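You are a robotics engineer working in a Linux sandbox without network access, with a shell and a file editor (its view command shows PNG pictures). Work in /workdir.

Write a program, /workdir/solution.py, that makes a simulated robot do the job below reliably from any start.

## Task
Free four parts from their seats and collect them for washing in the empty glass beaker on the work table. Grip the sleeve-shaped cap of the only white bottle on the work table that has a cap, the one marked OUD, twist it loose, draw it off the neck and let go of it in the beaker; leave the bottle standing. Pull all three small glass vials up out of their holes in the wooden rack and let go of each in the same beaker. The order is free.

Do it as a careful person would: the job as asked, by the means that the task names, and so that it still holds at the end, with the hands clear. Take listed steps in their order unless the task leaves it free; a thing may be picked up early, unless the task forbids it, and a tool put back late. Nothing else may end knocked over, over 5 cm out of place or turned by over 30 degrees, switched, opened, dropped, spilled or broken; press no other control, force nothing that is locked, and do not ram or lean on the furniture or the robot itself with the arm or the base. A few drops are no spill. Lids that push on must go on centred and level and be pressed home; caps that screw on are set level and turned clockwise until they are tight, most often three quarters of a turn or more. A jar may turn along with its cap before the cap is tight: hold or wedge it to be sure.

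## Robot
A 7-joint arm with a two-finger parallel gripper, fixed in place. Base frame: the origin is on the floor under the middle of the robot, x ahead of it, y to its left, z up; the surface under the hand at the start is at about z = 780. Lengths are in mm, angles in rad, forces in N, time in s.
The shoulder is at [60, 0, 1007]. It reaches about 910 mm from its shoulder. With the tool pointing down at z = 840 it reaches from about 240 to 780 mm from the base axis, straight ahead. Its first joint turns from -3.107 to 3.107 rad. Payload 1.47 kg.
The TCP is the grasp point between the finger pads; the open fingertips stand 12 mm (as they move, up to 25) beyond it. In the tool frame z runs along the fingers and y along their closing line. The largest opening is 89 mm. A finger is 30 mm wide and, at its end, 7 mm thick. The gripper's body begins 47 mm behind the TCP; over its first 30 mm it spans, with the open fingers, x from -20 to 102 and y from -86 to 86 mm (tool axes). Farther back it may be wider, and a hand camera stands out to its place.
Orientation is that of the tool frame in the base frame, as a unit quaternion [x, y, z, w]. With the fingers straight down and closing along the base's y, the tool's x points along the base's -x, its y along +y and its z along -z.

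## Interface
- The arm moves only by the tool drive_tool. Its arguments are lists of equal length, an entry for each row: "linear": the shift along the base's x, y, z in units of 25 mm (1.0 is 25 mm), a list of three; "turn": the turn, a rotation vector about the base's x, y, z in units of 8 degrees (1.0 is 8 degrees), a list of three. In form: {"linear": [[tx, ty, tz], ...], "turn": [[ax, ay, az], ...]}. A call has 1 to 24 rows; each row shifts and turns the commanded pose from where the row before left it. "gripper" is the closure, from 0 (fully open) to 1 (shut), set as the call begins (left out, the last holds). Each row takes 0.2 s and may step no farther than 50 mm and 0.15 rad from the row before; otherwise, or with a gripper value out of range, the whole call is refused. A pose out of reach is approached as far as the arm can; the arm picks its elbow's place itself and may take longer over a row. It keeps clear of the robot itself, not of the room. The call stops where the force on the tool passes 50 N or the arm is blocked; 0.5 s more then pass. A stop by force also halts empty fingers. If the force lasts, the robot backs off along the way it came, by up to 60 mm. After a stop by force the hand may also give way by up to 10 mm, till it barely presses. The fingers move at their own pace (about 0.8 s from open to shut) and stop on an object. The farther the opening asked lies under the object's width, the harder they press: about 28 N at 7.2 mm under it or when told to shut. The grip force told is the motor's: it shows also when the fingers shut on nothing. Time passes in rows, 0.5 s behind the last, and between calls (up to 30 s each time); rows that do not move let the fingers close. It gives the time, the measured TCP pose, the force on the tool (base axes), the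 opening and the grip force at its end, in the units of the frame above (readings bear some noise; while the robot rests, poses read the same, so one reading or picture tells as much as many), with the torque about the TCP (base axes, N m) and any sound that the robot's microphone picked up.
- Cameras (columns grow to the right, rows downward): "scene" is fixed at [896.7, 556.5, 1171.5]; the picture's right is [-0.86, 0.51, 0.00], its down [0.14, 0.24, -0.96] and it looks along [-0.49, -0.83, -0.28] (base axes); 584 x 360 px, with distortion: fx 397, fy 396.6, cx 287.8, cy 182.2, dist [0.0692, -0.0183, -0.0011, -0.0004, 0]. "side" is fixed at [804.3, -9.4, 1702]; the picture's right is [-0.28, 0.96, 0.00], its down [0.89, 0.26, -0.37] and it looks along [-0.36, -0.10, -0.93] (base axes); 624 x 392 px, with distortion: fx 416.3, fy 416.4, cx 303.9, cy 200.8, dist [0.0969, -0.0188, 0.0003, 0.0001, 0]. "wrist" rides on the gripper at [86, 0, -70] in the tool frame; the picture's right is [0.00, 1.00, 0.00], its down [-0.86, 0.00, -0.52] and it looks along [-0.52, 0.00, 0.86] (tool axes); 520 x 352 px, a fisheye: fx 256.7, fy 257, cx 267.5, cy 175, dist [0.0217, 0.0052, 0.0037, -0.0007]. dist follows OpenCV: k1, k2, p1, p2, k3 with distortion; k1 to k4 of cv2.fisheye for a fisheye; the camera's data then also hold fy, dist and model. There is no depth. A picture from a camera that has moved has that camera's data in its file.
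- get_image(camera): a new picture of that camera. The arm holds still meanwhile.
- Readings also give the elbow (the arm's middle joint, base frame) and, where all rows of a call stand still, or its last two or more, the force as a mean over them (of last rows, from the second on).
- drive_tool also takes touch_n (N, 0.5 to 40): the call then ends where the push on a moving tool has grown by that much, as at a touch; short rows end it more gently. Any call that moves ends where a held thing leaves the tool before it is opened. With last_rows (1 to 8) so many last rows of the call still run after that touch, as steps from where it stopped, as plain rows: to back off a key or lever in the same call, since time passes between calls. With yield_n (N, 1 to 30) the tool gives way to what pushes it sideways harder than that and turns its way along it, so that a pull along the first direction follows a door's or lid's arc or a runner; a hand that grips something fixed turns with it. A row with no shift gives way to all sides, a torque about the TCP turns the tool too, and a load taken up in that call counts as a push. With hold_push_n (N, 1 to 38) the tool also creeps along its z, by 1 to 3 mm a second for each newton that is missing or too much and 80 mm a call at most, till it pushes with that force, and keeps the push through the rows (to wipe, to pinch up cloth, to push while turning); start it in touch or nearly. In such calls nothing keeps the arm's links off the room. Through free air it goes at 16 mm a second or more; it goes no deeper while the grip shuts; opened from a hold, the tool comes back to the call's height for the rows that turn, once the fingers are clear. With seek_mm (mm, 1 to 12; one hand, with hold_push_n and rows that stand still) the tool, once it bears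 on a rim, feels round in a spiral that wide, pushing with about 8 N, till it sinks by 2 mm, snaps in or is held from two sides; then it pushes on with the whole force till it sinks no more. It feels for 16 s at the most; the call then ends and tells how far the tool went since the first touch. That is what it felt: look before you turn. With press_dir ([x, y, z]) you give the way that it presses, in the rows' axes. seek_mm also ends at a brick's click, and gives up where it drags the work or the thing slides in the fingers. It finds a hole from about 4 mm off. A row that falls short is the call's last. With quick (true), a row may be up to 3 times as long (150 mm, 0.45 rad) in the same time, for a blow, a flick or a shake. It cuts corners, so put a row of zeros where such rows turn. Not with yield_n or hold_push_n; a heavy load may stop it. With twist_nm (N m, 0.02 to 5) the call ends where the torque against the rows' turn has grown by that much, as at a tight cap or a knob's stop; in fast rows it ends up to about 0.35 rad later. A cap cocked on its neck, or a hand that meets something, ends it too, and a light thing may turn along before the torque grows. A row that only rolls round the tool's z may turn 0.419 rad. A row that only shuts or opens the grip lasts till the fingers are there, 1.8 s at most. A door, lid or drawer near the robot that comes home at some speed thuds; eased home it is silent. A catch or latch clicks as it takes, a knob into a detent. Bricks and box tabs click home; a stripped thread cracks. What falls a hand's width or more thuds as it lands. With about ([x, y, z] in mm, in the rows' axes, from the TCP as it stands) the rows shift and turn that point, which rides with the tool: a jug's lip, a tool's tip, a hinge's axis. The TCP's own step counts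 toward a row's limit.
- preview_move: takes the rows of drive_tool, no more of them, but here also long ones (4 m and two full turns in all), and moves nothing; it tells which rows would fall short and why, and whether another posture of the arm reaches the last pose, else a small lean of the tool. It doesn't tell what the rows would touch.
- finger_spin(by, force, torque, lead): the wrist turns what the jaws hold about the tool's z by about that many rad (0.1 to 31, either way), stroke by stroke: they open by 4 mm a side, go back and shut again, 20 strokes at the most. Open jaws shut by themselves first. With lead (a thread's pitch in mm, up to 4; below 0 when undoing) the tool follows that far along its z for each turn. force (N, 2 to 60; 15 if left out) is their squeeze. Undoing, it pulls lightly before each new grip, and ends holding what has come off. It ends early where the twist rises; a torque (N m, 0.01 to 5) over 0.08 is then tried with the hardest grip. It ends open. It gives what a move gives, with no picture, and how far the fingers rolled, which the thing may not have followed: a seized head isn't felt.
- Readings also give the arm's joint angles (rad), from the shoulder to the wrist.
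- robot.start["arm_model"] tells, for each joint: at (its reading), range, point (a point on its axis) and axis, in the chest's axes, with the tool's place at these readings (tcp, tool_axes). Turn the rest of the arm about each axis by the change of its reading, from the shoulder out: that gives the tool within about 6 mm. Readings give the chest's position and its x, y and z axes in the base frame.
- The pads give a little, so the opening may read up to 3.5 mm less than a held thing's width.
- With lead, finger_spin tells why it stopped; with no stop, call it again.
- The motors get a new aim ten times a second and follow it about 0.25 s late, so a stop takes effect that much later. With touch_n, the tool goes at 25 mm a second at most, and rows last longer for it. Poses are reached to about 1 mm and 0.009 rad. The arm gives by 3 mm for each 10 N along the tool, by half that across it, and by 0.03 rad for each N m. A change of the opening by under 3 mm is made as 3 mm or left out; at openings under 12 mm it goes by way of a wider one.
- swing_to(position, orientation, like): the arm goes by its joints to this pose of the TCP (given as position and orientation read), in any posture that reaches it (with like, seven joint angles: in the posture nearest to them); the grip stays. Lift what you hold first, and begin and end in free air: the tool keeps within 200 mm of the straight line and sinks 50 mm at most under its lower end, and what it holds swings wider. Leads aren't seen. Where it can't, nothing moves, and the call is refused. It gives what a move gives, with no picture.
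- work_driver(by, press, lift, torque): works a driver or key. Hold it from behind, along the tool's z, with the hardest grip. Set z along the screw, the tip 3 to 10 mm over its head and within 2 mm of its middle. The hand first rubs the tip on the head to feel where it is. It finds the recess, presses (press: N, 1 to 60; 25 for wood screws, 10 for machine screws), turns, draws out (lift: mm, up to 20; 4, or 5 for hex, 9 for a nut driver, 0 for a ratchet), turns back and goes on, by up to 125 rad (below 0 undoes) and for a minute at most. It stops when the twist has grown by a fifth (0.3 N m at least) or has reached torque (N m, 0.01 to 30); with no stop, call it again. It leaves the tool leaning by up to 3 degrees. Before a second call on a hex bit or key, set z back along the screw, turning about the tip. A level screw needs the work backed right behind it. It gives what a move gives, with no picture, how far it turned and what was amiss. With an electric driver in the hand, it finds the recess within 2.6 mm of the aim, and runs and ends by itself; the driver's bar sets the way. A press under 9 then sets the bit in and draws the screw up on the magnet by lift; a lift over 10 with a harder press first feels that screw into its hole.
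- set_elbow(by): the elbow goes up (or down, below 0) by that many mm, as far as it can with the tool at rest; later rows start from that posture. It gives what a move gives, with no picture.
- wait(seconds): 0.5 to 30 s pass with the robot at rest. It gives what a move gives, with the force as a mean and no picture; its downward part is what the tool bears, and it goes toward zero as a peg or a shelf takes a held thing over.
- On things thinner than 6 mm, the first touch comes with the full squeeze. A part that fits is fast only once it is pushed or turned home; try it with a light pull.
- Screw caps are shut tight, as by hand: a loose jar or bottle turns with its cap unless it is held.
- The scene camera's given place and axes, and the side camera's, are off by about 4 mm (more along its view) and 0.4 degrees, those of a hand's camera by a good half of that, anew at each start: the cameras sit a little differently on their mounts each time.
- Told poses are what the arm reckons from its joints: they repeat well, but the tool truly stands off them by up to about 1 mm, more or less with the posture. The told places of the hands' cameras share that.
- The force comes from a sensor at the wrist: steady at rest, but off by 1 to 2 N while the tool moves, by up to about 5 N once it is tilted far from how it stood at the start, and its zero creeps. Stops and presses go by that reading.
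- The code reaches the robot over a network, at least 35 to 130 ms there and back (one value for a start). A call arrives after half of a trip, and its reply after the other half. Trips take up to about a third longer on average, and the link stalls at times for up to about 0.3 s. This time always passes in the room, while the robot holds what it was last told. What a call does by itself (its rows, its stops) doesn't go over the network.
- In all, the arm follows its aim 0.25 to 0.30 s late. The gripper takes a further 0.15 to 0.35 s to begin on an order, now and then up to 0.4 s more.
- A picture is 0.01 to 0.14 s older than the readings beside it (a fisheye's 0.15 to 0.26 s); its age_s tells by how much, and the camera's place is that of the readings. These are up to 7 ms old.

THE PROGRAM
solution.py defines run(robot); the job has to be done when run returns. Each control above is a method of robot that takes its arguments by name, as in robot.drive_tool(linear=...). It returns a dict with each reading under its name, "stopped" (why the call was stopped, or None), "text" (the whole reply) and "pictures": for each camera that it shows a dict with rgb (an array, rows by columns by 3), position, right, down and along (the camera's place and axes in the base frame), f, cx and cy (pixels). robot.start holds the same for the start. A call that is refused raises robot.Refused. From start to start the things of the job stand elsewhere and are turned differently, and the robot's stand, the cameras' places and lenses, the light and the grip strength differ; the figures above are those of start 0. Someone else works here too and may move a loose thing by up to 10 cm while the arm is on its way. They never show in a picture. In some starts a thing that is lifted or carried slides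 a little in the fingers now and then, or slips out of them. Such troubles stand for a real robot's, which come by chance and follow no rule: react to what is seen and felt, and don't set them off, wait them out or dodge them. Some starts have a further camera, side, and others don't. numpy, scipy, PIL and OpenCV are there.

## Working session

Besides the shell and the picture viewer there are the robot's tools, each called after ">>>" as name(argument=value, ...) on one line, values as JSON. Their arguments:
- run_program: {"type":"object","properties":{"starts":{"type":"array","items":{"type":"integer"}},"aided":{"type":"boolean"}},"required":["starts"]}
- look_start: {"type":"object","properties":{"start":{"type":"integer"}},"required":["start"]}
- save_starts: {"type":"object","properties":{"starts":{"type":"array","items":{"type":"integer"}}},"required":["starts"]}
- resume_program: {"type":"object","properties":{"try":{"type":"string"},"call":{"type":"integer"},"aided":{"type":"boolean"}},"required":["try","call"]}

Start 0 reads:
time_s: 0.0
position: [454.7, 88.0, 1120.0]
orientation: [0.001, 1.0, 0.0, 0.001]
ft_force: [0.0, 0.0, 0.0]
wrist_torque: [0.0, 0.0, 0.0]
opening: 88.9
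finger_force: 0.1
joint angles: [1.74, -0.705, -1.004, 1.808, -0.588, 1.73, -2.381]
elbow: [132.1, -159.0, 1248.0]
chest position: [0.1, 0.0, 1006.8]
chest axes: [[1.0, -0.0002, 0.0], [0.0002, 1.0, 0.0], [0.0, 0.0, 1.0]]
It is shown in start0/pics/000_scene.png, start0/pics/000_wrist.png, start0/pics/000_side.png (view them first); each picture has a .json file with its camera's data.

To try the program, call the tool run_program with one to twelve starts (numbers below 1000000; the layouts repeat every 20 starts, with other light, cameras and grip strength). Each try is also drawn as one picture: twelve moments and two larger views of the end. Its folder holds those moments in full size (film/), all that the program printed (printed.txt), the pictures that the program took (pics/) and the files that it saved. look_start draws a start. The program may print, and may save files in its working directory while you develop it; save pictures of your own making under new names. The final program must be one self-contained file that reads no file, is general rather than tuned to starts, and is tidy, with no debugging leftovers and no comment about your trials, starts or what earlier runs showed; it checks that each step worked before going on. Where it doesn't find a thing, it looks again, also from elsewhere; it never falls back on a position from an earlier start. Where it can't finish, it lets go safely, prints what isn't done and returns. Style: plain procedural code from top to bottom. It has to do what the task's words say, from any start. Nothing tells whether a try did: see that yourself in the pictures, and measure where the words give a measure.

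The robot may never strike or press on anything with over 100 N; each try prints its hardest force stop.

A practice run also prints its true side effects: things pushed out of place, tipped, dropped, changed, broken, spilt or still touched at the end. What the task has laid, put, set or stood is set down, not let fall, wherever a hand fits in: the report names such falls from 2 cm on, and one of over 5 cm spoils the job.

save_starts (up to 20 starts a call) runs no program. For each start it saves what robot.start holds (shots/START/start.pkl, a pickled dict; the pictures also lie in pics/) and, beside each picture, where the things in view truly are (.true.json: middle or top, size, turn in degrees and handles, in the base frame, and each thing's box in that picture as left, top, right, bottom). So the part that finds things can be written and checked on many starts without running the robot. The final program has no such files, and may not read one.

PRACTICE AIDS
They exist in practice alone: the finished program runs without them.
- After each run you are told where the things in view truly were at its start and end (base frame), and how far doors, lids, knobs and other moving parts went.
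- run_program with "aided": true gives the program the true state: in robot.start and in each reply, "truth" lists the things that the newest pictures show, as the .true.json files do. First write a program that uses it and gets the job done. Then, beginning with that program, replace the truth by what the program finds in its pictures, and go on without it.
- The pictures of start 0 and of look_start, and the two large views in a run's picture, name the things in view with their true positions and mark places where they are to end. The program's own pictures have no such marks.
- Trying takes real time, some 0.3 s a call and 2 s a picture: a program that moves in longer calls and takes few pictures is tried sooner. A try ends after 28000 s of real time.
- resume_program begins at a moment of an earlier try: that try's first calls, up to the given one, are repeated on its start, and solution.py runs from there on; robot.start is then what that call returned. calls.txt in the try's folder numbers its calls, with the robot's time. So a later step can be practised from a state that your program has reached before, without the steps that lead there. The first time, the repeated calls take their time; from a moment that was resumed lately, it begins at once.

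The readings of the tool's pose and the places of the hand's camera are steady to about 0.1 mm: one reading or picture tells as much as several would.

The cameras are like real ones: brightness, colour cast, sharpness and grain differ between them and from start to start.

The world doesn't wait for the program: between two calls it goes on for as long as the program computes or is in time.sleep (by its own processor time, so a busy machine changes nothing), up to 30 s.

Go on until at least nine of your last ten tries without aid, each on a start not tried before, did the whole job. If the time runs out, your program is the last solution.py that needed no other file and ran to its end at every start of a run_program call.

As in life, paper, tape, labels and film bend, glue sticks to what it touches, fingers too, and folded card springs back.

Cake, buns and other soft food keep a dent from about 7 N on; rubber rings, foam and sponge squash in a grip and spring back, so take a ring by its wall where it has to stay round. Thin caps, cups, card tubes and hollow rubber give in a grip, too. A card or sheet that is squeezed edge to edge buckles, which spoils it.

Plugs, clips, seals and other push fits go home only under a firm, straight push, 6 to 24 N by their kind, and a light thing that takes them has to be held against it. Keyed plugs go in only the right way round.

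```bash
cd /workdir; ls -laR . | head -50; cat start0/pics/*.json; nproc; python3 -c "import cv2, scipy, numpy; print(cv2.__version__, scipy.__version__, numpy.__version__)"; pip list 2>/dev/null
```

```text
.:
total 16
drwxr-xr-x  4 agent agent 4096 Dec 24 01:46 .
drwxr-xr-x 22 root  root  4096 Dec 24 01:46 ..
drwxr-xr-x  2 agent agent 4096 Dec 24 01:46 pics
drwxr-xr-x  3 agent agent 4096 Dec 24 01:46 start0

./pics:
total 8
drwxr-xr-x 2 agent agent 4096 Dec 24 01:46 .
drwxr-xr-x 4 agent agent 4096 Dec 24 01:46 ..

./start0:
total 12
drwxr-xr-x 3 agent agent 4096 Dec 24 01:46 .
drwxr-xr-x 4 agent agent 4096 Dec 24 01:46 ..
drwxr-xr-x 2 agent agent 4096 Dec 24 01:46 pics

./start0/pics:
total 792
drwxr-xr-x 2 agent agent   4096 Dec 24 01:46 .
drwxr-xr-x 3 agent agent   4096 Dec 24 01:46 ..
-rw-r--r-- 1 agent agent    275 Jan  1  1970 000_scene.json
-rw-r--r-- 1 agent agent 268061 Jan  1  1970 000_scene.png
-rw-r--r-- 1 agent agent    272 Jan  1  1970 000_side.json
-rw-r--r-- 1 agent agent 282155 Jan  1  1970 000_side.png
-rw-r--r-- 1 agent agent    268 Jan  1  1970 000_wrist.json
-rw-r--r-- 1 agent agent 234317 Jan  1  1970 000_wrist.png
{"position": [896.7, 556.5, 1171.5], "right": [-0.8623, 0.5064, 0.0], "down": [0.142, 0.2418, -0.9599], "along": [-0.4861, -0.8277, -0.2804], "f": 397.0, "cx": 287.8, "cy": 182.2, "fy": 396.6, "dist": [0.0692, -0.0183, -0.0011, -0.0004, 0], "model": "radial", "age_s": 0.136}{"position": [804.3, -9.4, 1702.0], "right": [-0.2824, 0.9593, 0.0], "down": [0.8905, 0.2622, -0.3718], "along": [-0.3566, -0.105, -0.9283], "f": 416.3, "cx": 303.9, "cy": 200.8, "fy": 416.4, "dist": [0.0969, -0.0188, 0.0003, 0.0001, 0], "model": "radial", "age_s": 0.108}{"position": [367.2, 87.5, 1191.0], "right": [0.002, 1.0, -0.0008], "down": [0.8554, -0.0012, 0.5179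], "along": [0.5179, -0.0017, -0.8554], "f": 256.7, "cx": 267.5, "cy": 175.0, "fy": 257.0, "dist": [0.0217, 0.0052, 0.0037, -0.0007], "model": "fisheye", "age_s": 0.17}2
4.12.0 1.16.1 2.3.5
```

View /workdir/start0/pics/000_scene.png

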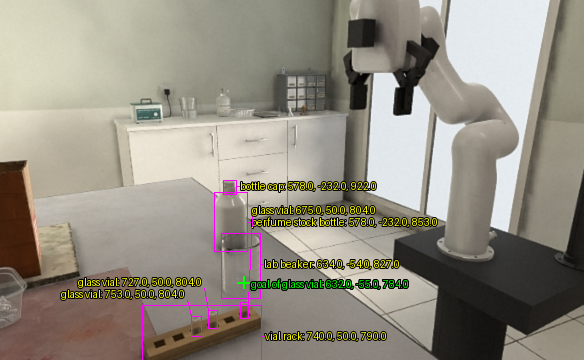

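View /workdir/start0/pics/000_wrist.png

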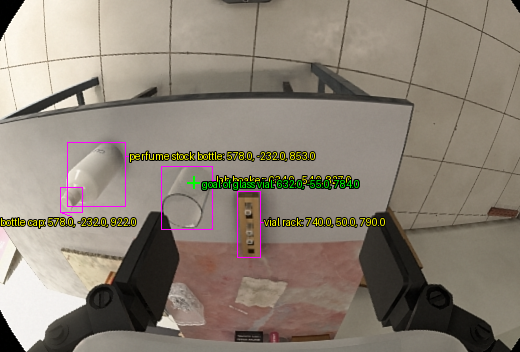

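View /workdir/start0/pics/000_side.png

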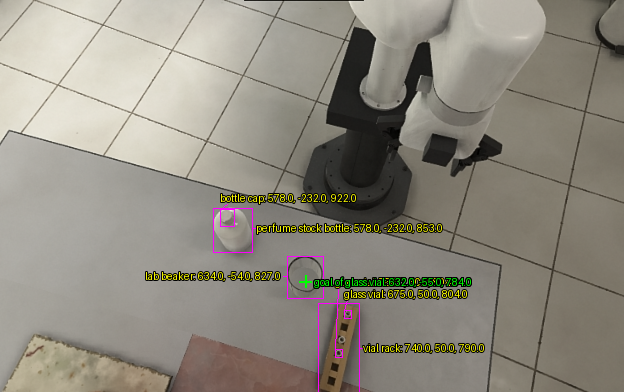

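>>> save_starts(starts=[0,1,2,3,4,5,6,7,8,9,10,11,12,13,14,15,16,17,18,19])

```text
shots/0: start.pkl, pics/000_scene.true.json, pics/000_wrist.true.json, pics/000_side.true.json
shots/1: start.pkl, pics/000_scene.true.json, pics/000_wrist.true.json, pics/000_side.true.json
shots/2: start.pkl, pics/000_scene.true.json, pics/000_wrist.true.json, pics/000_side.true.json
shots/3: start.pkl, pics/000_scene.true.json, pics/000_wrist.true.json, pics/000_side.true.json
shots/4: start.pkl, pics/000_scene.true.json, pics/000_wrist.true.json, pics/000_side.true.json
shots/5: start.pkl, pics/000_scene.true.json, pics/000_wrist.true.json, pics/000_side.true.json
shots/6: start.pkl, pics/000_scene.true.json, pics/000_wrist.true.json, pics/000_side.true.json
shots/7: start.pkl, pics/000_scene.true.json, pics/000_wrist.true.json, pics/000_side.true.json
shots/8: start.pkl, pics/000_scene.true.json, pics/000_wrist.true.json, pics/000_side.true.json
shots/9: start.pkl, pics/000_scene.true.json, pics/000_wrist.true.json, pics/000_side.true.json
shots/10: start.pkl, pics/000_scene.true.json, pics/000_wrist.true.json, pics/000_side.true.json
shots/11: start.pkl, pics/000_scene.true.json, pics/000_wrist.true.json, pics/000_side.true.json
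shots/12: start.pkl, pics/000_scene.true.json, pics/000_wrist.true.json, pics/000_side.true.json
shots/13: start.pkl, pics/000_scene.true.json, pics/000_wrist.true.json, pics/000_side.true.json
shots/14: start.pkl, pics/000_scene.true.json, pics/000_wrist.true.json, pics/000_side.true.json
shots/15: start.pkl, pics/000_scene.true.json, pics/000_wrist.true.json, pics/000_side.true.json
shots/16: start.pkl, pics/000_scene.true.json, pics/000_wrist.true.json, pics/000_side.true.json
shots/17: start.pkl, pics/000_scene.true.json, pics/000_wrist.true.json, pics/000_side.true.json
shots/18: start.pkl, pics/000_scene.true.json, pics/000_wrist.true.json, pics/000_side.true.json
shots/19: start.pkl, pics/000_scene.true.json, pics/000_wrist.true.json, pics/000_side.true.json
```

```bash
cd /workdir; ls shots/0 shots/0/pics; cat shots/0/pics/000_wrist.true.json; python3 -c "
import pickle
d=pickle.load(open('shots/0/start.pkl','rb'))
for k,v in d.items():
    if k=='pictures':
        for c,p in v.items(): print(c,{a:(b if a!='rgb' else b.shape) for a,b in p.items()})
    else: print(k,v)
"
```

```text
shots/0:
pics
start.pkl

shots/0/pics:
000_scene.json
000_scene.png
000_scene.true.json
000_side.json
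000_side.png
000_side.true.json
000_wrist.json
000_wrist.png
000_wrist.true.json
{"time_s": 0.0, "things": [{"name": "perfume stock bottle", "centre": [578.0, -232.0, 853.0], "size": [69.0, 69.0, 146.0], "yaw": -93.0, "tilt": 0, "foot_top_z": [780.0, 926.0], "box": [67, 142, 125, 206]}, {"name": "beaker", "top": [632.0, -55.0, 784.0], "size": [47.0, 47.0], "yaw": -150.0}, {"name": "glass vial", "centre": [675.0, 50.0, 804.0], "size": [12.0, 12.0, 36.0], "yaw": 90.0, "tilt": 0, "foot_top_z": [786.0, 822.0]}, {"name": "glass vial", "centre": [753.0, 50.0, 804.0], "size": [12.0, 12.0, 36.0], "yaw": 90.0, "tilt": 0, "foot_top_z": [786.0, 822.0]}, {"name": "glass vial", "centre": [727.0, 50.0, 804.0], "size": [12.0, 12.0, 36.0], "yaw": 90.0, "tilt": 0, "foot_top_z": [786.0, 822.0]}, {"name": "lab beaker", "centre": [634.0, -54.0, 827.0], "size": [75.0, 71.0, 95.0], "yaw": -150.0, "tilt": 0, "foot_top_z": [780.0, 875.0], "box": [161, 166, 212, 229]}, {"name": "bottle cap", "centre": [578.0, -232.0, 922.0], "size": [28.0, 28.0, 25.0], "yaw": -93.0, "tilt": 0, "foot_top_z": [910.0, 935.0], "box": [60, 187, 82, 212]}, {"name": "vial rack", "centre": [740.0, 50.0, 790.0], "size": [168.0, 40.0, 20.0], "yaw": 0.0, "tilt": 0, "foot_top_z": [780.0, 800.0], "box": [237, 191, 260, 257]}]}stopped None
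text time_s: 0.0
position: [454.7, 88.0, 1120.0]
orientation: [0.001, 1.0, 0.0, 0.001]
ft_force: [0.0, 0.0, 0.0]
wrist_torque: [0.0, 0.0, 0.0]
opening: 88.9
finger_force: 0.1
joint angles: [1.74, -0.705, -1.004, 1.808, -0.588, 1.73, -2.381]
elbow: [132.1, -159.0, 1248.0]
chest position: [0.1, 0.0, 1006.8]
chest axes: [[1.0, -0.0002, 0.0], [0.0002, 1.0, 0.0], [0.0, 0.0, 1.0]]
time_s 0.0
position [454.7, 88.0, 1120.0]
orientation [0.001, 1.0, 0.0, 0.001]
ft_force [0.0, 0.0, 0.0]
wrist_torque [0.0, 0.0, 0.0]
opening 88.9
finger_force 0.1
joint angles [1.74, -0.705, -1.004, 1.808, -0.588, 1.73, -2.381]
elbow [132.1, -159.0, 1248.0]
chest position [0.1, 0.0, 1006.8]
chest axes [[1.0, -0.0002, 0.0], [0.0002, 1.0, 0.0], [0.0, 0.0, 1.0]]
scene {'position': array([ 896.7,  556.5, 1171.5]), 'right': array([-0.8623,  0.5064,  0.    ]), 'down': array([ 0.142 ,  0.2418, -0.9599]), 'along': array([-0.4861, -0.8277, -0.2804]), 'f': 397.0, 'cx': 287.8, 'cy': 182.2, 'fy': 396.6, 'dist': array([ 0.0692, -0.0183, -0.0011, -0.0004,  0.    ]), 'model': 'radial', 'age_s': 0.136, 'rgb': (360, 584, 3)}
wrist {'position': array([ 367.2,   87.5, 1191. ]), 'right': array([ 2.e-03,  1.e+00, -8.e-04]), 'down': array([ 0.8554, -0.0012,  0.5179]), 'along': array([ 0.5179, -0.0017, -0.8554]), 'f': 256.7, 'cx': 267.5, 'cy': 175.0, 'fy': 257.0, 'dist': array([ 0.0217,  0.0052,  0.0037, -0.0007]), 'model': 'fisheye', 'age_s': 0.17, 'rgb': (352, 520, 3)}
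side {'position': array([ 804.3,   -9.4, 1702. ]), 'right': array([-0.2824,  0.9593,  0.    ]), 'down': array([ 0.8905,  0.2622, -0.3718]), 'along': array([-0.3566, -0.105 , -0.9283]), 'f': 416.3, 'cx': 303.9, 'cy': 200.8, 'fy': 416.4, 'dist': array([ 0.0969, -0.0188,  0.0003,  0.0001,  0.    ]), 'model': 'radial', 'age_s': 0.108, 'rgb': (392, 624, 3)}
arm_model {'at': [1.73922, -0.70529, -1.00391, 1.80764, -0.588, 1.73032, -2.38115], 'range': [[-3.05433, 3.05433], [-2.02458, 2.05949], [-3.05433, 3.05433], [-0.05236, 3.15905], [-3.05433, 3.05433], [-1.65806, 3.10669], [-3.05433, 3.05433]], 'point': [[60.0, 0.0, 0.0], [60.0, 0.0, 0.0], [91.8, -187.3, 223.1], [131.9, -158.7, 241.4], [399.3, 35.8, 359.7], [399.3, 35.8, 359.7], [454.6, 88.0, 262.8]], 'axis': [[0.0, 0.0, 1.0], [-0.9858, -0.1677, 0.0], [0.1087, -0.6391, 0.7614], [-0.6371, 0.5432, 0.5469], [0.7163, 0.6793, 0.1597], [-0.688, 0.7257, -0.0009], [0.0011, -0.0001, -1.0]], 'slides': [False, False, False, False, False, False, False], 'tcp': [454.7, 88.0, 113.0], 'tool_axes': [[-1.0, 0.0017, -0.0011], [0.0017, 1.0, -0.0001], [0.0011, -0.0001, -1.0]]}
```

```bash
cd /workdir; cat shots/0/pics/000_scene.true.json | head -c 3000
```

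```text
{"time_s": 0.0, "things": [{"name": "perfume stock bottle", "centre": [578.0, -232.0, 853.0], "size": [69.0, 69.0, 146.0], "yaw": -93.0, "tilt": 0, "foot_top_z": [780.0, 926.0], "box": [214, 192, 247, 251]}, {"name": "beaker", "top": [632.0, -55.0, 784.0], "size": [47.0, 47.0], "yaw": -150.0}, {"name": "glass vial", "centre": [675.0, 50.0, 804.0], "size": [12.0, 12.0, 36.0], "yaw": 90.0, "tilt": 0, "foot_top_z": [786.0, 822.0], "box": [240, 302, 248, 318]}, {"name": "glass vial", "centre": [753.0, 50.0, 804.0], "size": [12.0, 12.0, 36.0], "yaw": 90.0, "tilt": 0, "foot_top_z": [786.0, 822.0], "box": [191, 316, 201, 336]}, {"name": "glass vial", "centre": [727.0, 50.0, 804.0], "size": [12.0, 12.0, 36.0], "yaw": 90.0, "tilt": 0, "foot_top_z": [786.0, 822.0], "box": [208, 310, 217, 328]}, {"name": "lab beaker", "centre": [634.0, -54.0, 827.0], "size": [75.0, 71.0, 95.0], "yaw": -150.0, "tilt": 0, "foot_top_z": [780.0, 875.0], "box": [221, 233, 260, 298]}, {"name": "bottle cap", "centre": [578.0, -232.0, 922.0], "size": [28.0, 28.0, 25.0], "yaw": -93.0, "tilt": 0, "foot_top_z": [910.0, 935.0], "box": [223, 180, 236, 194]}, {"name": "vial rack", "centre": [740.0, 50.0, 790.0], "size": [168.0, 40.0, 20.0], "yaw": 0.0, "tilt": 0, "foot_top_z": [780.0, 800.0], "box": [142, 305, 261, 366]}]}
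```

```bash
cd /workdir; cat > tr.py <<'E'
import json,glob,pickle
for s in range(20):
    d=pickle.load(open(f'shots/{s}/start.pkl','rb'))
    th={}
    for c in ['scene','wrist','side']:
        try: j=json.load(open(f'shots/{s}/pics/000_{c}.true.json'))
        except: continue
        for t in j['things']:
            th[(t['name'],tuple(t.get('centre',t.get('top'))))]=t
    print(s,d['position'],d['orientation'],d['chest position'],d['joint angles'],list(d['pictures']), d['pictures']['scene']['position'])
    for k in sorted(th):
        t=th[k]; print('   ',k,t['size'],t['yaw'],t.get('foot_top_z'))
E
python3 tr.py
python3 -c "
import cv2,numpy as np
for c in ['wrist','scene','side']:
  for part in range(2):
    ims=[]
    for s in range(part*10,part*10+10):
        im=cv2.imread(f'shots/{s}/pics/000_{c}.png')
        if im is None: im=np.zeros_like(ims[0])
        cv2.putText(im,str(s),(40,30),0,1,(0,0,255),2); ims.append(im)
    ims+= [np.zeros_like(ims[0])]*2
    cv2.imwrite(f'pics/m_{c}{part}.png',np.vstack([np.hstack(ims[i*3:i*3+3]) for i in range(4)]))
"
```

```text
0 [454.7, 88.0, 1120.0] [0.001, 1.0, 0.0, 0.001] [0.1, 0.0, 1006.8] [1.74, -0.705, -1.004, 1.808, -0.588, 1.73, -2.381] ['scene', 'wrist', 'side'] [ 896.7  556.5 1171.5]
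    ('beaker', (632.0, -55.0, 784.0)) [47.0, 47.0] -150.0 None
    ('bottle cap', (578.0, -232.0, 922.0)) [28.0, 28.0, 25.0] -93.0 [910.0, 935.0]
    ('glass vial', (675.0, 50.0, 804.0)) [12.0, 12.0, 36.0] 90.0 [786.0, 822.0]
    ('glass vial', (727.0, 50.0, 804.0)) [12.0, 12.0, 36.0] 90.0 [786.0, 822.0]
    ('glass vial', (753.0, 50.0, 804.0)) [12.0, 12.0, 36.0] 90.0 [786.0, 822.0]
    ('lab beaker', (634.0, -54.0, 827.0)) [75.0, 71.0, 95.0] -150.0 [780.0, 875.0]
    ('perfume stock bottle', (578.0, -232.0, 853.0)) [69.0, 69.0, 146.0] -93.0 [780.0, 926.0]
    ('vial rack', (740.0, 50.0, 790.0)) [168.0, 40.0, 20.0] 0.0 [780.0, 800.0]
1 [372.6, -120.2, 1160.6] [-0.001, 1.0, 0.0, 0.001] [0.0, -0.0, 1007.0] [-1.567, -0.695, 0.712, 1.868, 0.447, 1.812, 2.272] ['scene', 'wrist', 'side'] [ 651.4  640.3 1121.6]
    ('beaker', (654.0, -33.0, 784.0)) [47.0, 47.0] -90.0 None
    ('bottle cap', (533.0, -269.0, 922.0)) [28.0, 28.0, 25.0] -89.0 [910.0, 935.0]
    ('glass vial', (575.0, 100.0, 804.0)) [12.0, 12.0, 36.0] 90.0 [786.0, 822.0]
    ('glass vial', (627.0, 100.0, 804.0)) [12.0, 12.0, 36.0] 90.0 [786.0, 822.0]
    ('glass vial', (653.0, 100.0, 804.0)) [12.0, 12.0, 36.0] 90.0 [786.0, 822.0]
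    ('perfume stock bottle', (533.0, -269.0, 853.0)) [69.0, 69.0, 146.0] -89.0 [780.0, 926.0]
2 [382.3, 85.0, 1127.8] [0.0, 1.0, 0.0, 0.0] [-0.1, -0.0, 1007.0] [1.239, -0.648, -0.637, 2.002, -0.368, 1.677, -2.477] ['scene', 'wrist', 'side'] [1152.5  562.  1187.9]
    ('beaker', (532.0, -112.0, 784.0)) [47.0, 47.0] 138.0 None
    ('glass vial', (625.0, 150.0, 804.0)) [12.0, 12.0, 36.0] 90.0 [786.0, 822.0]
    ('glass vial', (677.0, 150.0, 804.0)) [12.0, 12.0, 36.0] 90.0 [786.0, 822.0]
    ('glass vial', (703.0, 150.0, 804.0)) [12.0, 12.0, 36.0] 90.0 [786.0, 822.0]
    ('lab beaker', (533.0, -113.0, 827.0)) [75.0, 71.0, 95.0] 138.0 [780.0, 875.0]
    ('perfume stock bottle', (856.0, -49.0, 853.0)) [69.0, 69.0, 146.0] 179.0 [780.0, 926.0]
3 [356.1, 397.8, 1119.8] [0.0, 1.0, 0.0, 0.0] [-0.0, -0.1, 1007.0] [0.929, 0.082, 0.003, 1.504, 0.0, 1.555, -2.211] ['scene', 'wrist', 'side'] [ 585.1  907.4 1227.8]
    ('beaker', (615.0, -275.0, 784.0)) [47.0, 47.0] 15.0 None
    ('bottle cap', (471.0, 83.0, 922.0)) [28.0, 28.0, 25.0] 120.0 [910.0, 935.0]
    ('glass vial', (525.0, 250.0, 804.0)) [12.0, 12.0, 36.0] 90.0 [786.0, 822.0]
    ('glass vial', (577.0, 250.0, 804.0)) [12.0, 12.0, 36.0] 90.0 [786.0, 822.0]
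    ('glass vial', (603.0, 250.0, 804.0)) [12.0, 12.0, 36.0] 90.0 [786.0, 822.0]
    ('perfume stock bottle', (471.0, 83.0, 853.0)) [69.0, 69.0, 146.0] 120.0 [780.0, 926.0]
    ('vial rack', (590.0, 250.0, 790.0)) [168.0, 40.0, 20.0] 0.0 [780.0, 800.0]
4 [396.9, -62.3, 1176.8] [0.0, 1.0, 0.0, 0.0] [0.1, -0.1, 1006.9] [-1.553, -0.731, 0.77, 1.773, 0.513, 1.897, 2.391] ['scene', 'wrist', 'side'] [ 542.1  720.1 1163.2]
    ('beaker', (460.0, -147.0, 784.0)) [47.0, 47.0] 23.0 None
    ('bottle cap', (623.0, -4.0, 922.0)) [28.0, 28.0, 25.0] 20.0 [910.0, 935.0]
    ('glass vial', (625.0, 100.0, 804.0)) [12.0, 12.0, 36.0] 90.0 [786.0, 822.0]
    ('glass vial', (677.0, 100.0, 804.0)) [12.0, 12.0, 36.0] 90.0 [786.0, 822.0]
    ('glass vial', (703.0, 100.0, 804.0)) [12.0, 12.0, 36.0] 90.0 [786.0, 822.0]
    ('lab beaker', (458.0, -148.0, 827.0)) [75.0, 71.0, 95.0] 23.0 [780.0, 875.0]
    ('perfume stock bottle', (623.0, -4.0, 853.0)) [69.0, 69.0, 146.0] 20.0 [780.0, 926.0]
5 [420.1, -236.3, 1145.8] [0.0, 1.0, 0.0, 0.0] [0.1, 0.0, 1006.9] [-0.618, -0.127, 0.033, 1.669, 0.003, 1.602, 2.557] ['scene', 'wrist', 'side'] [ 253.9  766.1 1269.5]
    ('beaker', (514.0, -123.0, 784.0)) [47.0, 47.0] 84.0 None
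    ('glass vial', (625.0, 200.0, 804.0)) [12.0, 12.0, 36.0] 90.0 [786.0, 822.0]
    ('glass vial', (677.0, 200.0, 804.0)) [12.0, 12.0, 36.0] 90.0 [786.0, 822.0]
    ('glass vial', (703.0, 200.0, 804.0)) [12.0, 12.0, 36.0] 90.0 [786.0, 822.0]
    ('lab beaker', (514.0, -125.0, 827.0)) [75.0, 71.0, 95.0] 84.0 [780.0, 875.0]
    ('perfume stock bottle', (716.0, 281.0, 853.0)) [69.0, 69.0, 146.0] 72.0 [780.0, 926.0]
6 [407.0, -53.2, 1164.1] [-0.001, 1.0, -0.002, 0.0] [-0.1, 0.1, 1006.9] [-1.574, -0.766, 0.805, 1.799, 0.55, 1.878, 2.395] ['scene', 'wrist', 'side'] [ 125.5 -717.3 1187.4]
    ('beaker', (500.0, -183.0, 784.0)) [47.0, 47.0] -117.0 None
    ('lab beaker', (501.0, -182.0, 827.0)) [75.0, 71.0, 95.0] -117.0 [780.0, 875.0]
    ('perfume stock bottle', (787.0, -136.0, 853.0)) [69.0, 69.0, 146.0] -89.0 [780.0, 926.0]
7 [305.2, -361.3, 1096.6] [0.0, 1.0, 0.0, 0.0] [0.0, -0.0, 1007.0] [-0.967, -0.138, -0.007, 1.82, -0.002, 1.459, 2.168] ['scene', 'wrist', 'side'] [ 625.6 -829.3 1279.7]
    ('beaker', (443.0, -332.0, 784.0)) [47.0, 47.0] -153.0 None
    ('bottle cap', (446.0, -71.0, 922.0)) [28.0, 28.0, 25.0] -13.0 [910.0, 935.0]
    ('lab beaker', (445.0, -331.0, 827.0)) [75.0, 71.0, 95.0] -153.0 [780.0, 875.0]
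    ('perfume stock bottle', (446.0, -71.0, 853.0)) [69.0, 69.0, 146.0] -13.0 [780.0, 926.0]
8 [336.3, -376.2, 1171.3] [0.0, 1.0, 0.0, 0.0] [-0.3, -0.1, 1007.1] [-0.927, 0.028, -0.01, 1.417, 0.0, 1.696, 2.204] ['scene', 'wrist', 'side'] [1020.3  224.6 1147.7]
    ('beaker', (370.0, -310.0, 784.0)) [47.0, 47.0] 118.0 None
    ('bottle cap', (477.0, -330.0, 922.0)) [28.0, 28.0, 25.0] 18.0 [910.0, 935.0]
    ('glass vial', (475.0, 50.0, 804.0)) [12.0, 12.0, 36.0] 90.0 [786.0, 822.0]
    ('glass vial', (527.0, 50.0, 804.0)) [12.0, 12.0, 36.0] 90.0 [786.0, 822.0]
    ('glass vial', (553.0, 50.0, 804.0)) [12.0, 12.0, 36.0] 90.0 [786.0, 822.0]
    ('lab beaker', (371.0, -312.0, 827.0)) [75.0, 71.0, 95.0] 118.0 [780.0, 875.0]
    ('perfume stock bottle', (477.0, -330.0, 853.0)) [69.0, 69.0, 146.0] 18.0 [780.0, 926.0]
9 [297.3, 119.2, 1164.3] [0.0, 1.0, 0.001, 0.0] [-0.2, -0.1, 1007.0] [1.115, -0.717, -0.353, 2.021, -0.234, 1.798, -2.351] ['scene', 'wrist', 'side'] [ 288.4 -826.4 1145.1]
    ('beaker', (691.0, -241.0, 784.0)) [47.0, 47.0] -119.0 None
    ('glass vial', (727.0, 50.0, 804.0)) [12.0, 12.0, 36.0] 90.0 [786.0, 822.0]
    ('glass vial', (753.0, 50.0, 804.0)) [12.0, 12.0, 36.0] 90.0 [786.0, 822.0]
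    ('perfume stock bottle', (535.0, -185.0, 853.0)) [69.0, 69.0, 146.0] 157.0 [780.0, 926.0]
10 [424.5, -132.3, 1086.3] [0.0, 1.0, 0.0, 0.0] [0.0, -0.0, 1007.1] [-0.639, -0.316, 0.243, 2.009, 0.075, 1.44, 2.723] ['scene', 'wrist', 'side'] [ 321.5 -697.8 1142.8]
    ('beaker', (629.0, -133.0, 784.0)) [47.0, 47.0] 104.0 None
    ('bottle cap', (744.0, -102.0, 922.0)) [28.0, 28.0, 25.0] 116.0 [910.0, 935.0]
    ('glass vial', (575.0, 100.0, 804.0)) [12.0, 12.0, 36.0] 90.0 [786.0, 822.0]
    ('glass vial', (627.0, 100.0, 804.0)) [12.0, 12.0, 36.0] 90.0 [786.0, 822.0]
    ('glass vial', (653.0, 100.0, 804.0)) [12.0, 12.0, 36.0] 90.0 [786.0, 822.0]
    ('lab beaker', (629.0, -135.0, 827.0)) [75.0, 71.0, 95.0] 104.0 [780.0, 875.0]
    ('perfume stock bottle', (744.0, -102.0, 853.0)) [69.0, 69.0, 146.0] 116.0 [780.0, 926.0]
    ('vial rack', (640.0, 100.0, 790.0)) [168.0, 40.0, 20.0] 0.0 [780.0, 800.0]
11 [427.7, -224.3, 1111.1] [0.002, 1.0, 0.001, -0.001] [-0.1, 0.0, 1006.9] [-0.754, -0.154, 0.187, 1.791, 0.03, 1.504, 2.571] ['scene', 'wrist', 'side'] [ 887.7  633.4 1280.3]
    ('beaker', (653.0, -192.0, 784.0)) [47.0, 47.0] 150.0 None
    ('bottle cap', (513.0, 164.0, 922.0)) [28.0, 28.0, 25.0] 166.0 [910.0, 935.0]
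    ('glass vial', (625.0, 150.0, 804.0)) [12.0, 12.0, 36.0] 90.0 [786.0, 822.0]
    ('glass vial', (677.0, 150.0, 804.0)) [12.0, 12.0, 36.0] 90.0 [786.0, 822.0]
    ('glass vial', (703.0, 150.0, 804.0)) [12.0, 12.0, 36.0] 90.0 [786.0, 822.0]
    ('lab beaker', (654.0, -193.0, 827.0)) [75.0, 71.0, 95.0] 150.0 [780.0, 875.0]
    ('perfume stock bottle', (513.0, 164.0, 853.0)) [69.0, 69.0, 146.0] 166.0 [780.0, 926.0]
12 [315.1, -57.9, 1175.3] [0.0, 1.0, 0.0, 0.0] [0.2, -0.0, 1006.9] [-1.482, -0.923, 0.55, 1.951, 0.473, 1.99, 2.22] ['scene', 'wrist', 'side'] [ 757.9  683.9 1313.9]
    ('beaker', (596.0, -18.0, 784.0)) [47.0, 47.0] 27.0 None
    ('bottle cap', (387.0, 103.0, 922.0)) [28.0, 28.0, 25.0] 79.0 [910.0, 935.0]
    ('glass vial', (475.0, 200.0, 804.0)) [12.0, 12.0, 36.0] 90.0 [786.0, 822.0]
    ('glass vial', (527.0, 200.0, 804.0)) [12.0, 12.0, 36.0] 90.0 [786.0, 822.0]
    ('glass vial', (553.0, 200.0, 804.0)) [12.0, 12.0, 36.0] 90.0 [786.0, 822.0]
    ('perfume stock bottle', (387.0, 103.0, 853.0)) [69.0, 69.0, 146.0] 79.0 [780.0, 926.0]
13 [273.9, -374.5, 1162.2] [0.0, 1.0, 0.0, 0.0] [0.0, -0.1, 1007.1] [-1.037, -0.11, -0.014, 1.599, -0.002, 1.653, 2.091] ['scene', 'wrist', 'side'] [-197.6 -641.2 1267.2]
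    ('beaker', (469.0, -330.0, 784.0)) [47.0, 47.0] 105.0 None
    ('bottle cap', (379.0, -151.0, 922.0)) [28.0, 28.0, 25.0] -36.0 [910.0, 935.0]
    ('glass vial', (475.0, 50.0, 804.0)) [12.0, 12.0, 36.0] 90.0 [786.0, 822.0]
    ('glass vial', (527.0, 50.0, 804.0)) [12.0, 12.0, 36.0] 90.0 [786.0, 822.0]
    ('glass vial', (553.0, 50.0, 804.0)) [12.0, 12.0, 36.0] 90.0 [786.0, 822.0]
    ('lab beaker', (469.0, -332.0, 827.0)) [75.0, 71.0, 95.0] 105.0 [780.0, 875.0]
    ('perfume stock bottle', (379.0, -151.0, 853.0)) [69.0, 69.0, 146.0] -36.0 [780.0, 926.0]
14 [420.6, 315.8, 1160.2] [0.001, 1.0, 0.0, 0.0] [-0.0, -0.0, 1007.0] [0.658, 0.059, 0.065, 1.414, -0.003, 1.669, -2.417] ['scene', 'wrist', 'side'] [1069.7  679.1 1254.7]
    ('beaker', (521.0, -209.0, 784.0)) [47.0, 47.0] 39.0 None
    ('glass vial', (625.0, 150.0, 804.0)) [12.0, 12.0, 36.0] 90.0 [786.0, 822.0]
    ('glass vial', (677.0, 150.0, 804.0)) [12.0, 12.0, 36.0] 90.0 [786.0, 822.0]
    ('glass vial', (703.0, 150.0, 804.0)) [12.0, 12.0, 36.0] 90.0 [786.0, 822.0]
    ('perfume stock bottle', (801.0, -96.0, 853.0)) [69.0, 69.0, 146.0] 29.0 [780.0, 926.0]
15 [402.0, -80.2, 1179.7] [0.0, 1.0, 0.0, 0.0] [-0.1, 0.1, 1007.1] [-1.588, -0.686, 0.792, 1.744, 0.492, 1.88, 2.382] ['scene', 'wrist', 'side'] [ 226.9  603.  1275.3]
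    ('beaker', (552.0, -79.0, 784.0)) [47.0, 47.0] 112.0 None
    ('bottle cap', (479.0, -235.0, 922.0)) [28.0, 28.0, 25.0] 99.0 [910.0, 935.0]
    ('glass vial', (525.0, 100.0, 804.0)) [12.0, 12.0, 36.0] 90.0 [786.0, 822.0]
    ('glass vial', (577.0, 100.0, 804.0)) [12.0, 12.0, 36.0] 90.0 [786.0, 822.0]
    ('glass vial', (603.0, 100.0, 804.0)) [12.0, 12.0, 36.0] 90.0 [786.0, 822.0]
    ('lab beaker', (553.0, -81.0, 827.0)) [75.0, 71.0, 95.0] 112.0 [780.0, 875.0]
    ('perfume stock bottle', (479.0, -235.0, 853.0)) [69.0, 69.0, 146.0] 99.0 [780.0, 926.0]
16 [391.2, 10.0, 1146.8] [0.001, 1.0, 0.0, 0.0] [-0.0, 0.1, 1007.0] [-1.356, -0.848, 0.752, 1.909, 0.567, 1.873, 2.529] ['scene', 'wrist', 'side'] [ 160.2 -766.2 1255.6]
    ('beaker', (658.0, -274.0, 784.0)) [47.0, 47.0] 15.0 None
    ('bottle cap', (576.0, -152.0, 922.0)) [28.0, 28.0, 25.0] -58.0 [910.0, 935.0]
    ('glass vial', (653.0, 50.0, 804.0)) [12.0, 12.0, 36.0] 90.0 [786.0, 822.0]
    ('perfume stock bottle', (576.0, -152.0, 853.0)) [69.0, 69.0, 146.0] -58.0 [780.0, 926.0]
    ('vial rack', (640.0, 50.0, 790.0)) [168.0, 40.0, 20.0] 0.0 [780.0, 800.0]
17 [388.8, 366.1, 1105.1] [0.0, 1.0, 0.001, 0.001] [0.2, 0.1, 1007.1] [0.831, 0.056, 0.009, 1.58, -0.002, 1.503, -2.302] ['scene', 'wrist', 'side'] [  17.1 -546.  1338.5]
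    ('beaker', (607.0, -277.0, 784.0)) [47.0, 47.0] 85.0 None
    ('glass vial', (575.0, 150.0, 804.0)) [12.0, 12.0, 36.0] 90.0 [786.0, 822.0]
    ('perfume stock bottle', (716.0, 37.0, 853.0)) [69.0, 69.0, 146.0] 118.0 [780.0, 926.0]
18 [392.0, 330.4, 1117.4] [0.0, 1.0, 0.0, 0.0] [0.2, 0.0, 1007.0] [0.742, -0.019, 0.042, 1.632, 0.0, 1.529, -2.36] ['scene', 'wrist', 'side'] [  53.9 -511.4 1290. ]
    ('beaker', (692.0, -9.0, 784.0)) [47.0, 47.0] -150.0 None
    ('glass vial', (603.0, 150.0, 804.0)) [12.0, 12.0, 36.0] 90.0 [786.0, 822.0]
    ('perfume stock bottle', (486.0, -97.0, 853.0)) [69.0, 69.0, 146.0] -173.0 [780.0, 926.0]
    ('vial rack', (590.0, 150.0, 790.0)) [168.0, 40.0, 20.0] 0.0 [780.0, 800.0]
19 [417.5, 97.3, 1146.4] [0.0, 1.0, 0.0, 0.0] [-0.2, -0.1, 1006.9] [1.176, -0.454, -0.661, 1.847, -0.272, 1.658, -2.601] ['scene', 'wrist', 'side'] [1178.   240.8 1161.9]
    ('beaker', (483.0, -85.0, 784.0)) [47.0, 47.0] -98.0 None
    ('glass vial', (625.0, 100.0, 804.0)) [12.0, 12.0, 36.0] 90.0 [786.0, 822.0]
    ('glass vial', (677.0, 100.0, 804.0)) [12.0, 12.0, 36.0] 90.0 [786.0, 822.0]
    ('glass vial', (703.0, 100.0, 804.0)) [12.0, 12.0, 36.0] 90.0 [786.0, 822.0]
    ('lab beaker', (483.0, -83.0, 827.0)) [75.0, 71.0, 95.0] -98.0 [780.0, 875.0]
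    ('perfume stock bottle', (586.0, -260.0, 853.0)) [69.0, 69.0, 146.0] -54.0 [780.0, 926.0]
    ('vial rack', (690.0, 100.0, 790.0)) [168.0, 40.0, 20.0] 0.0 [780.0, 800.0]
```

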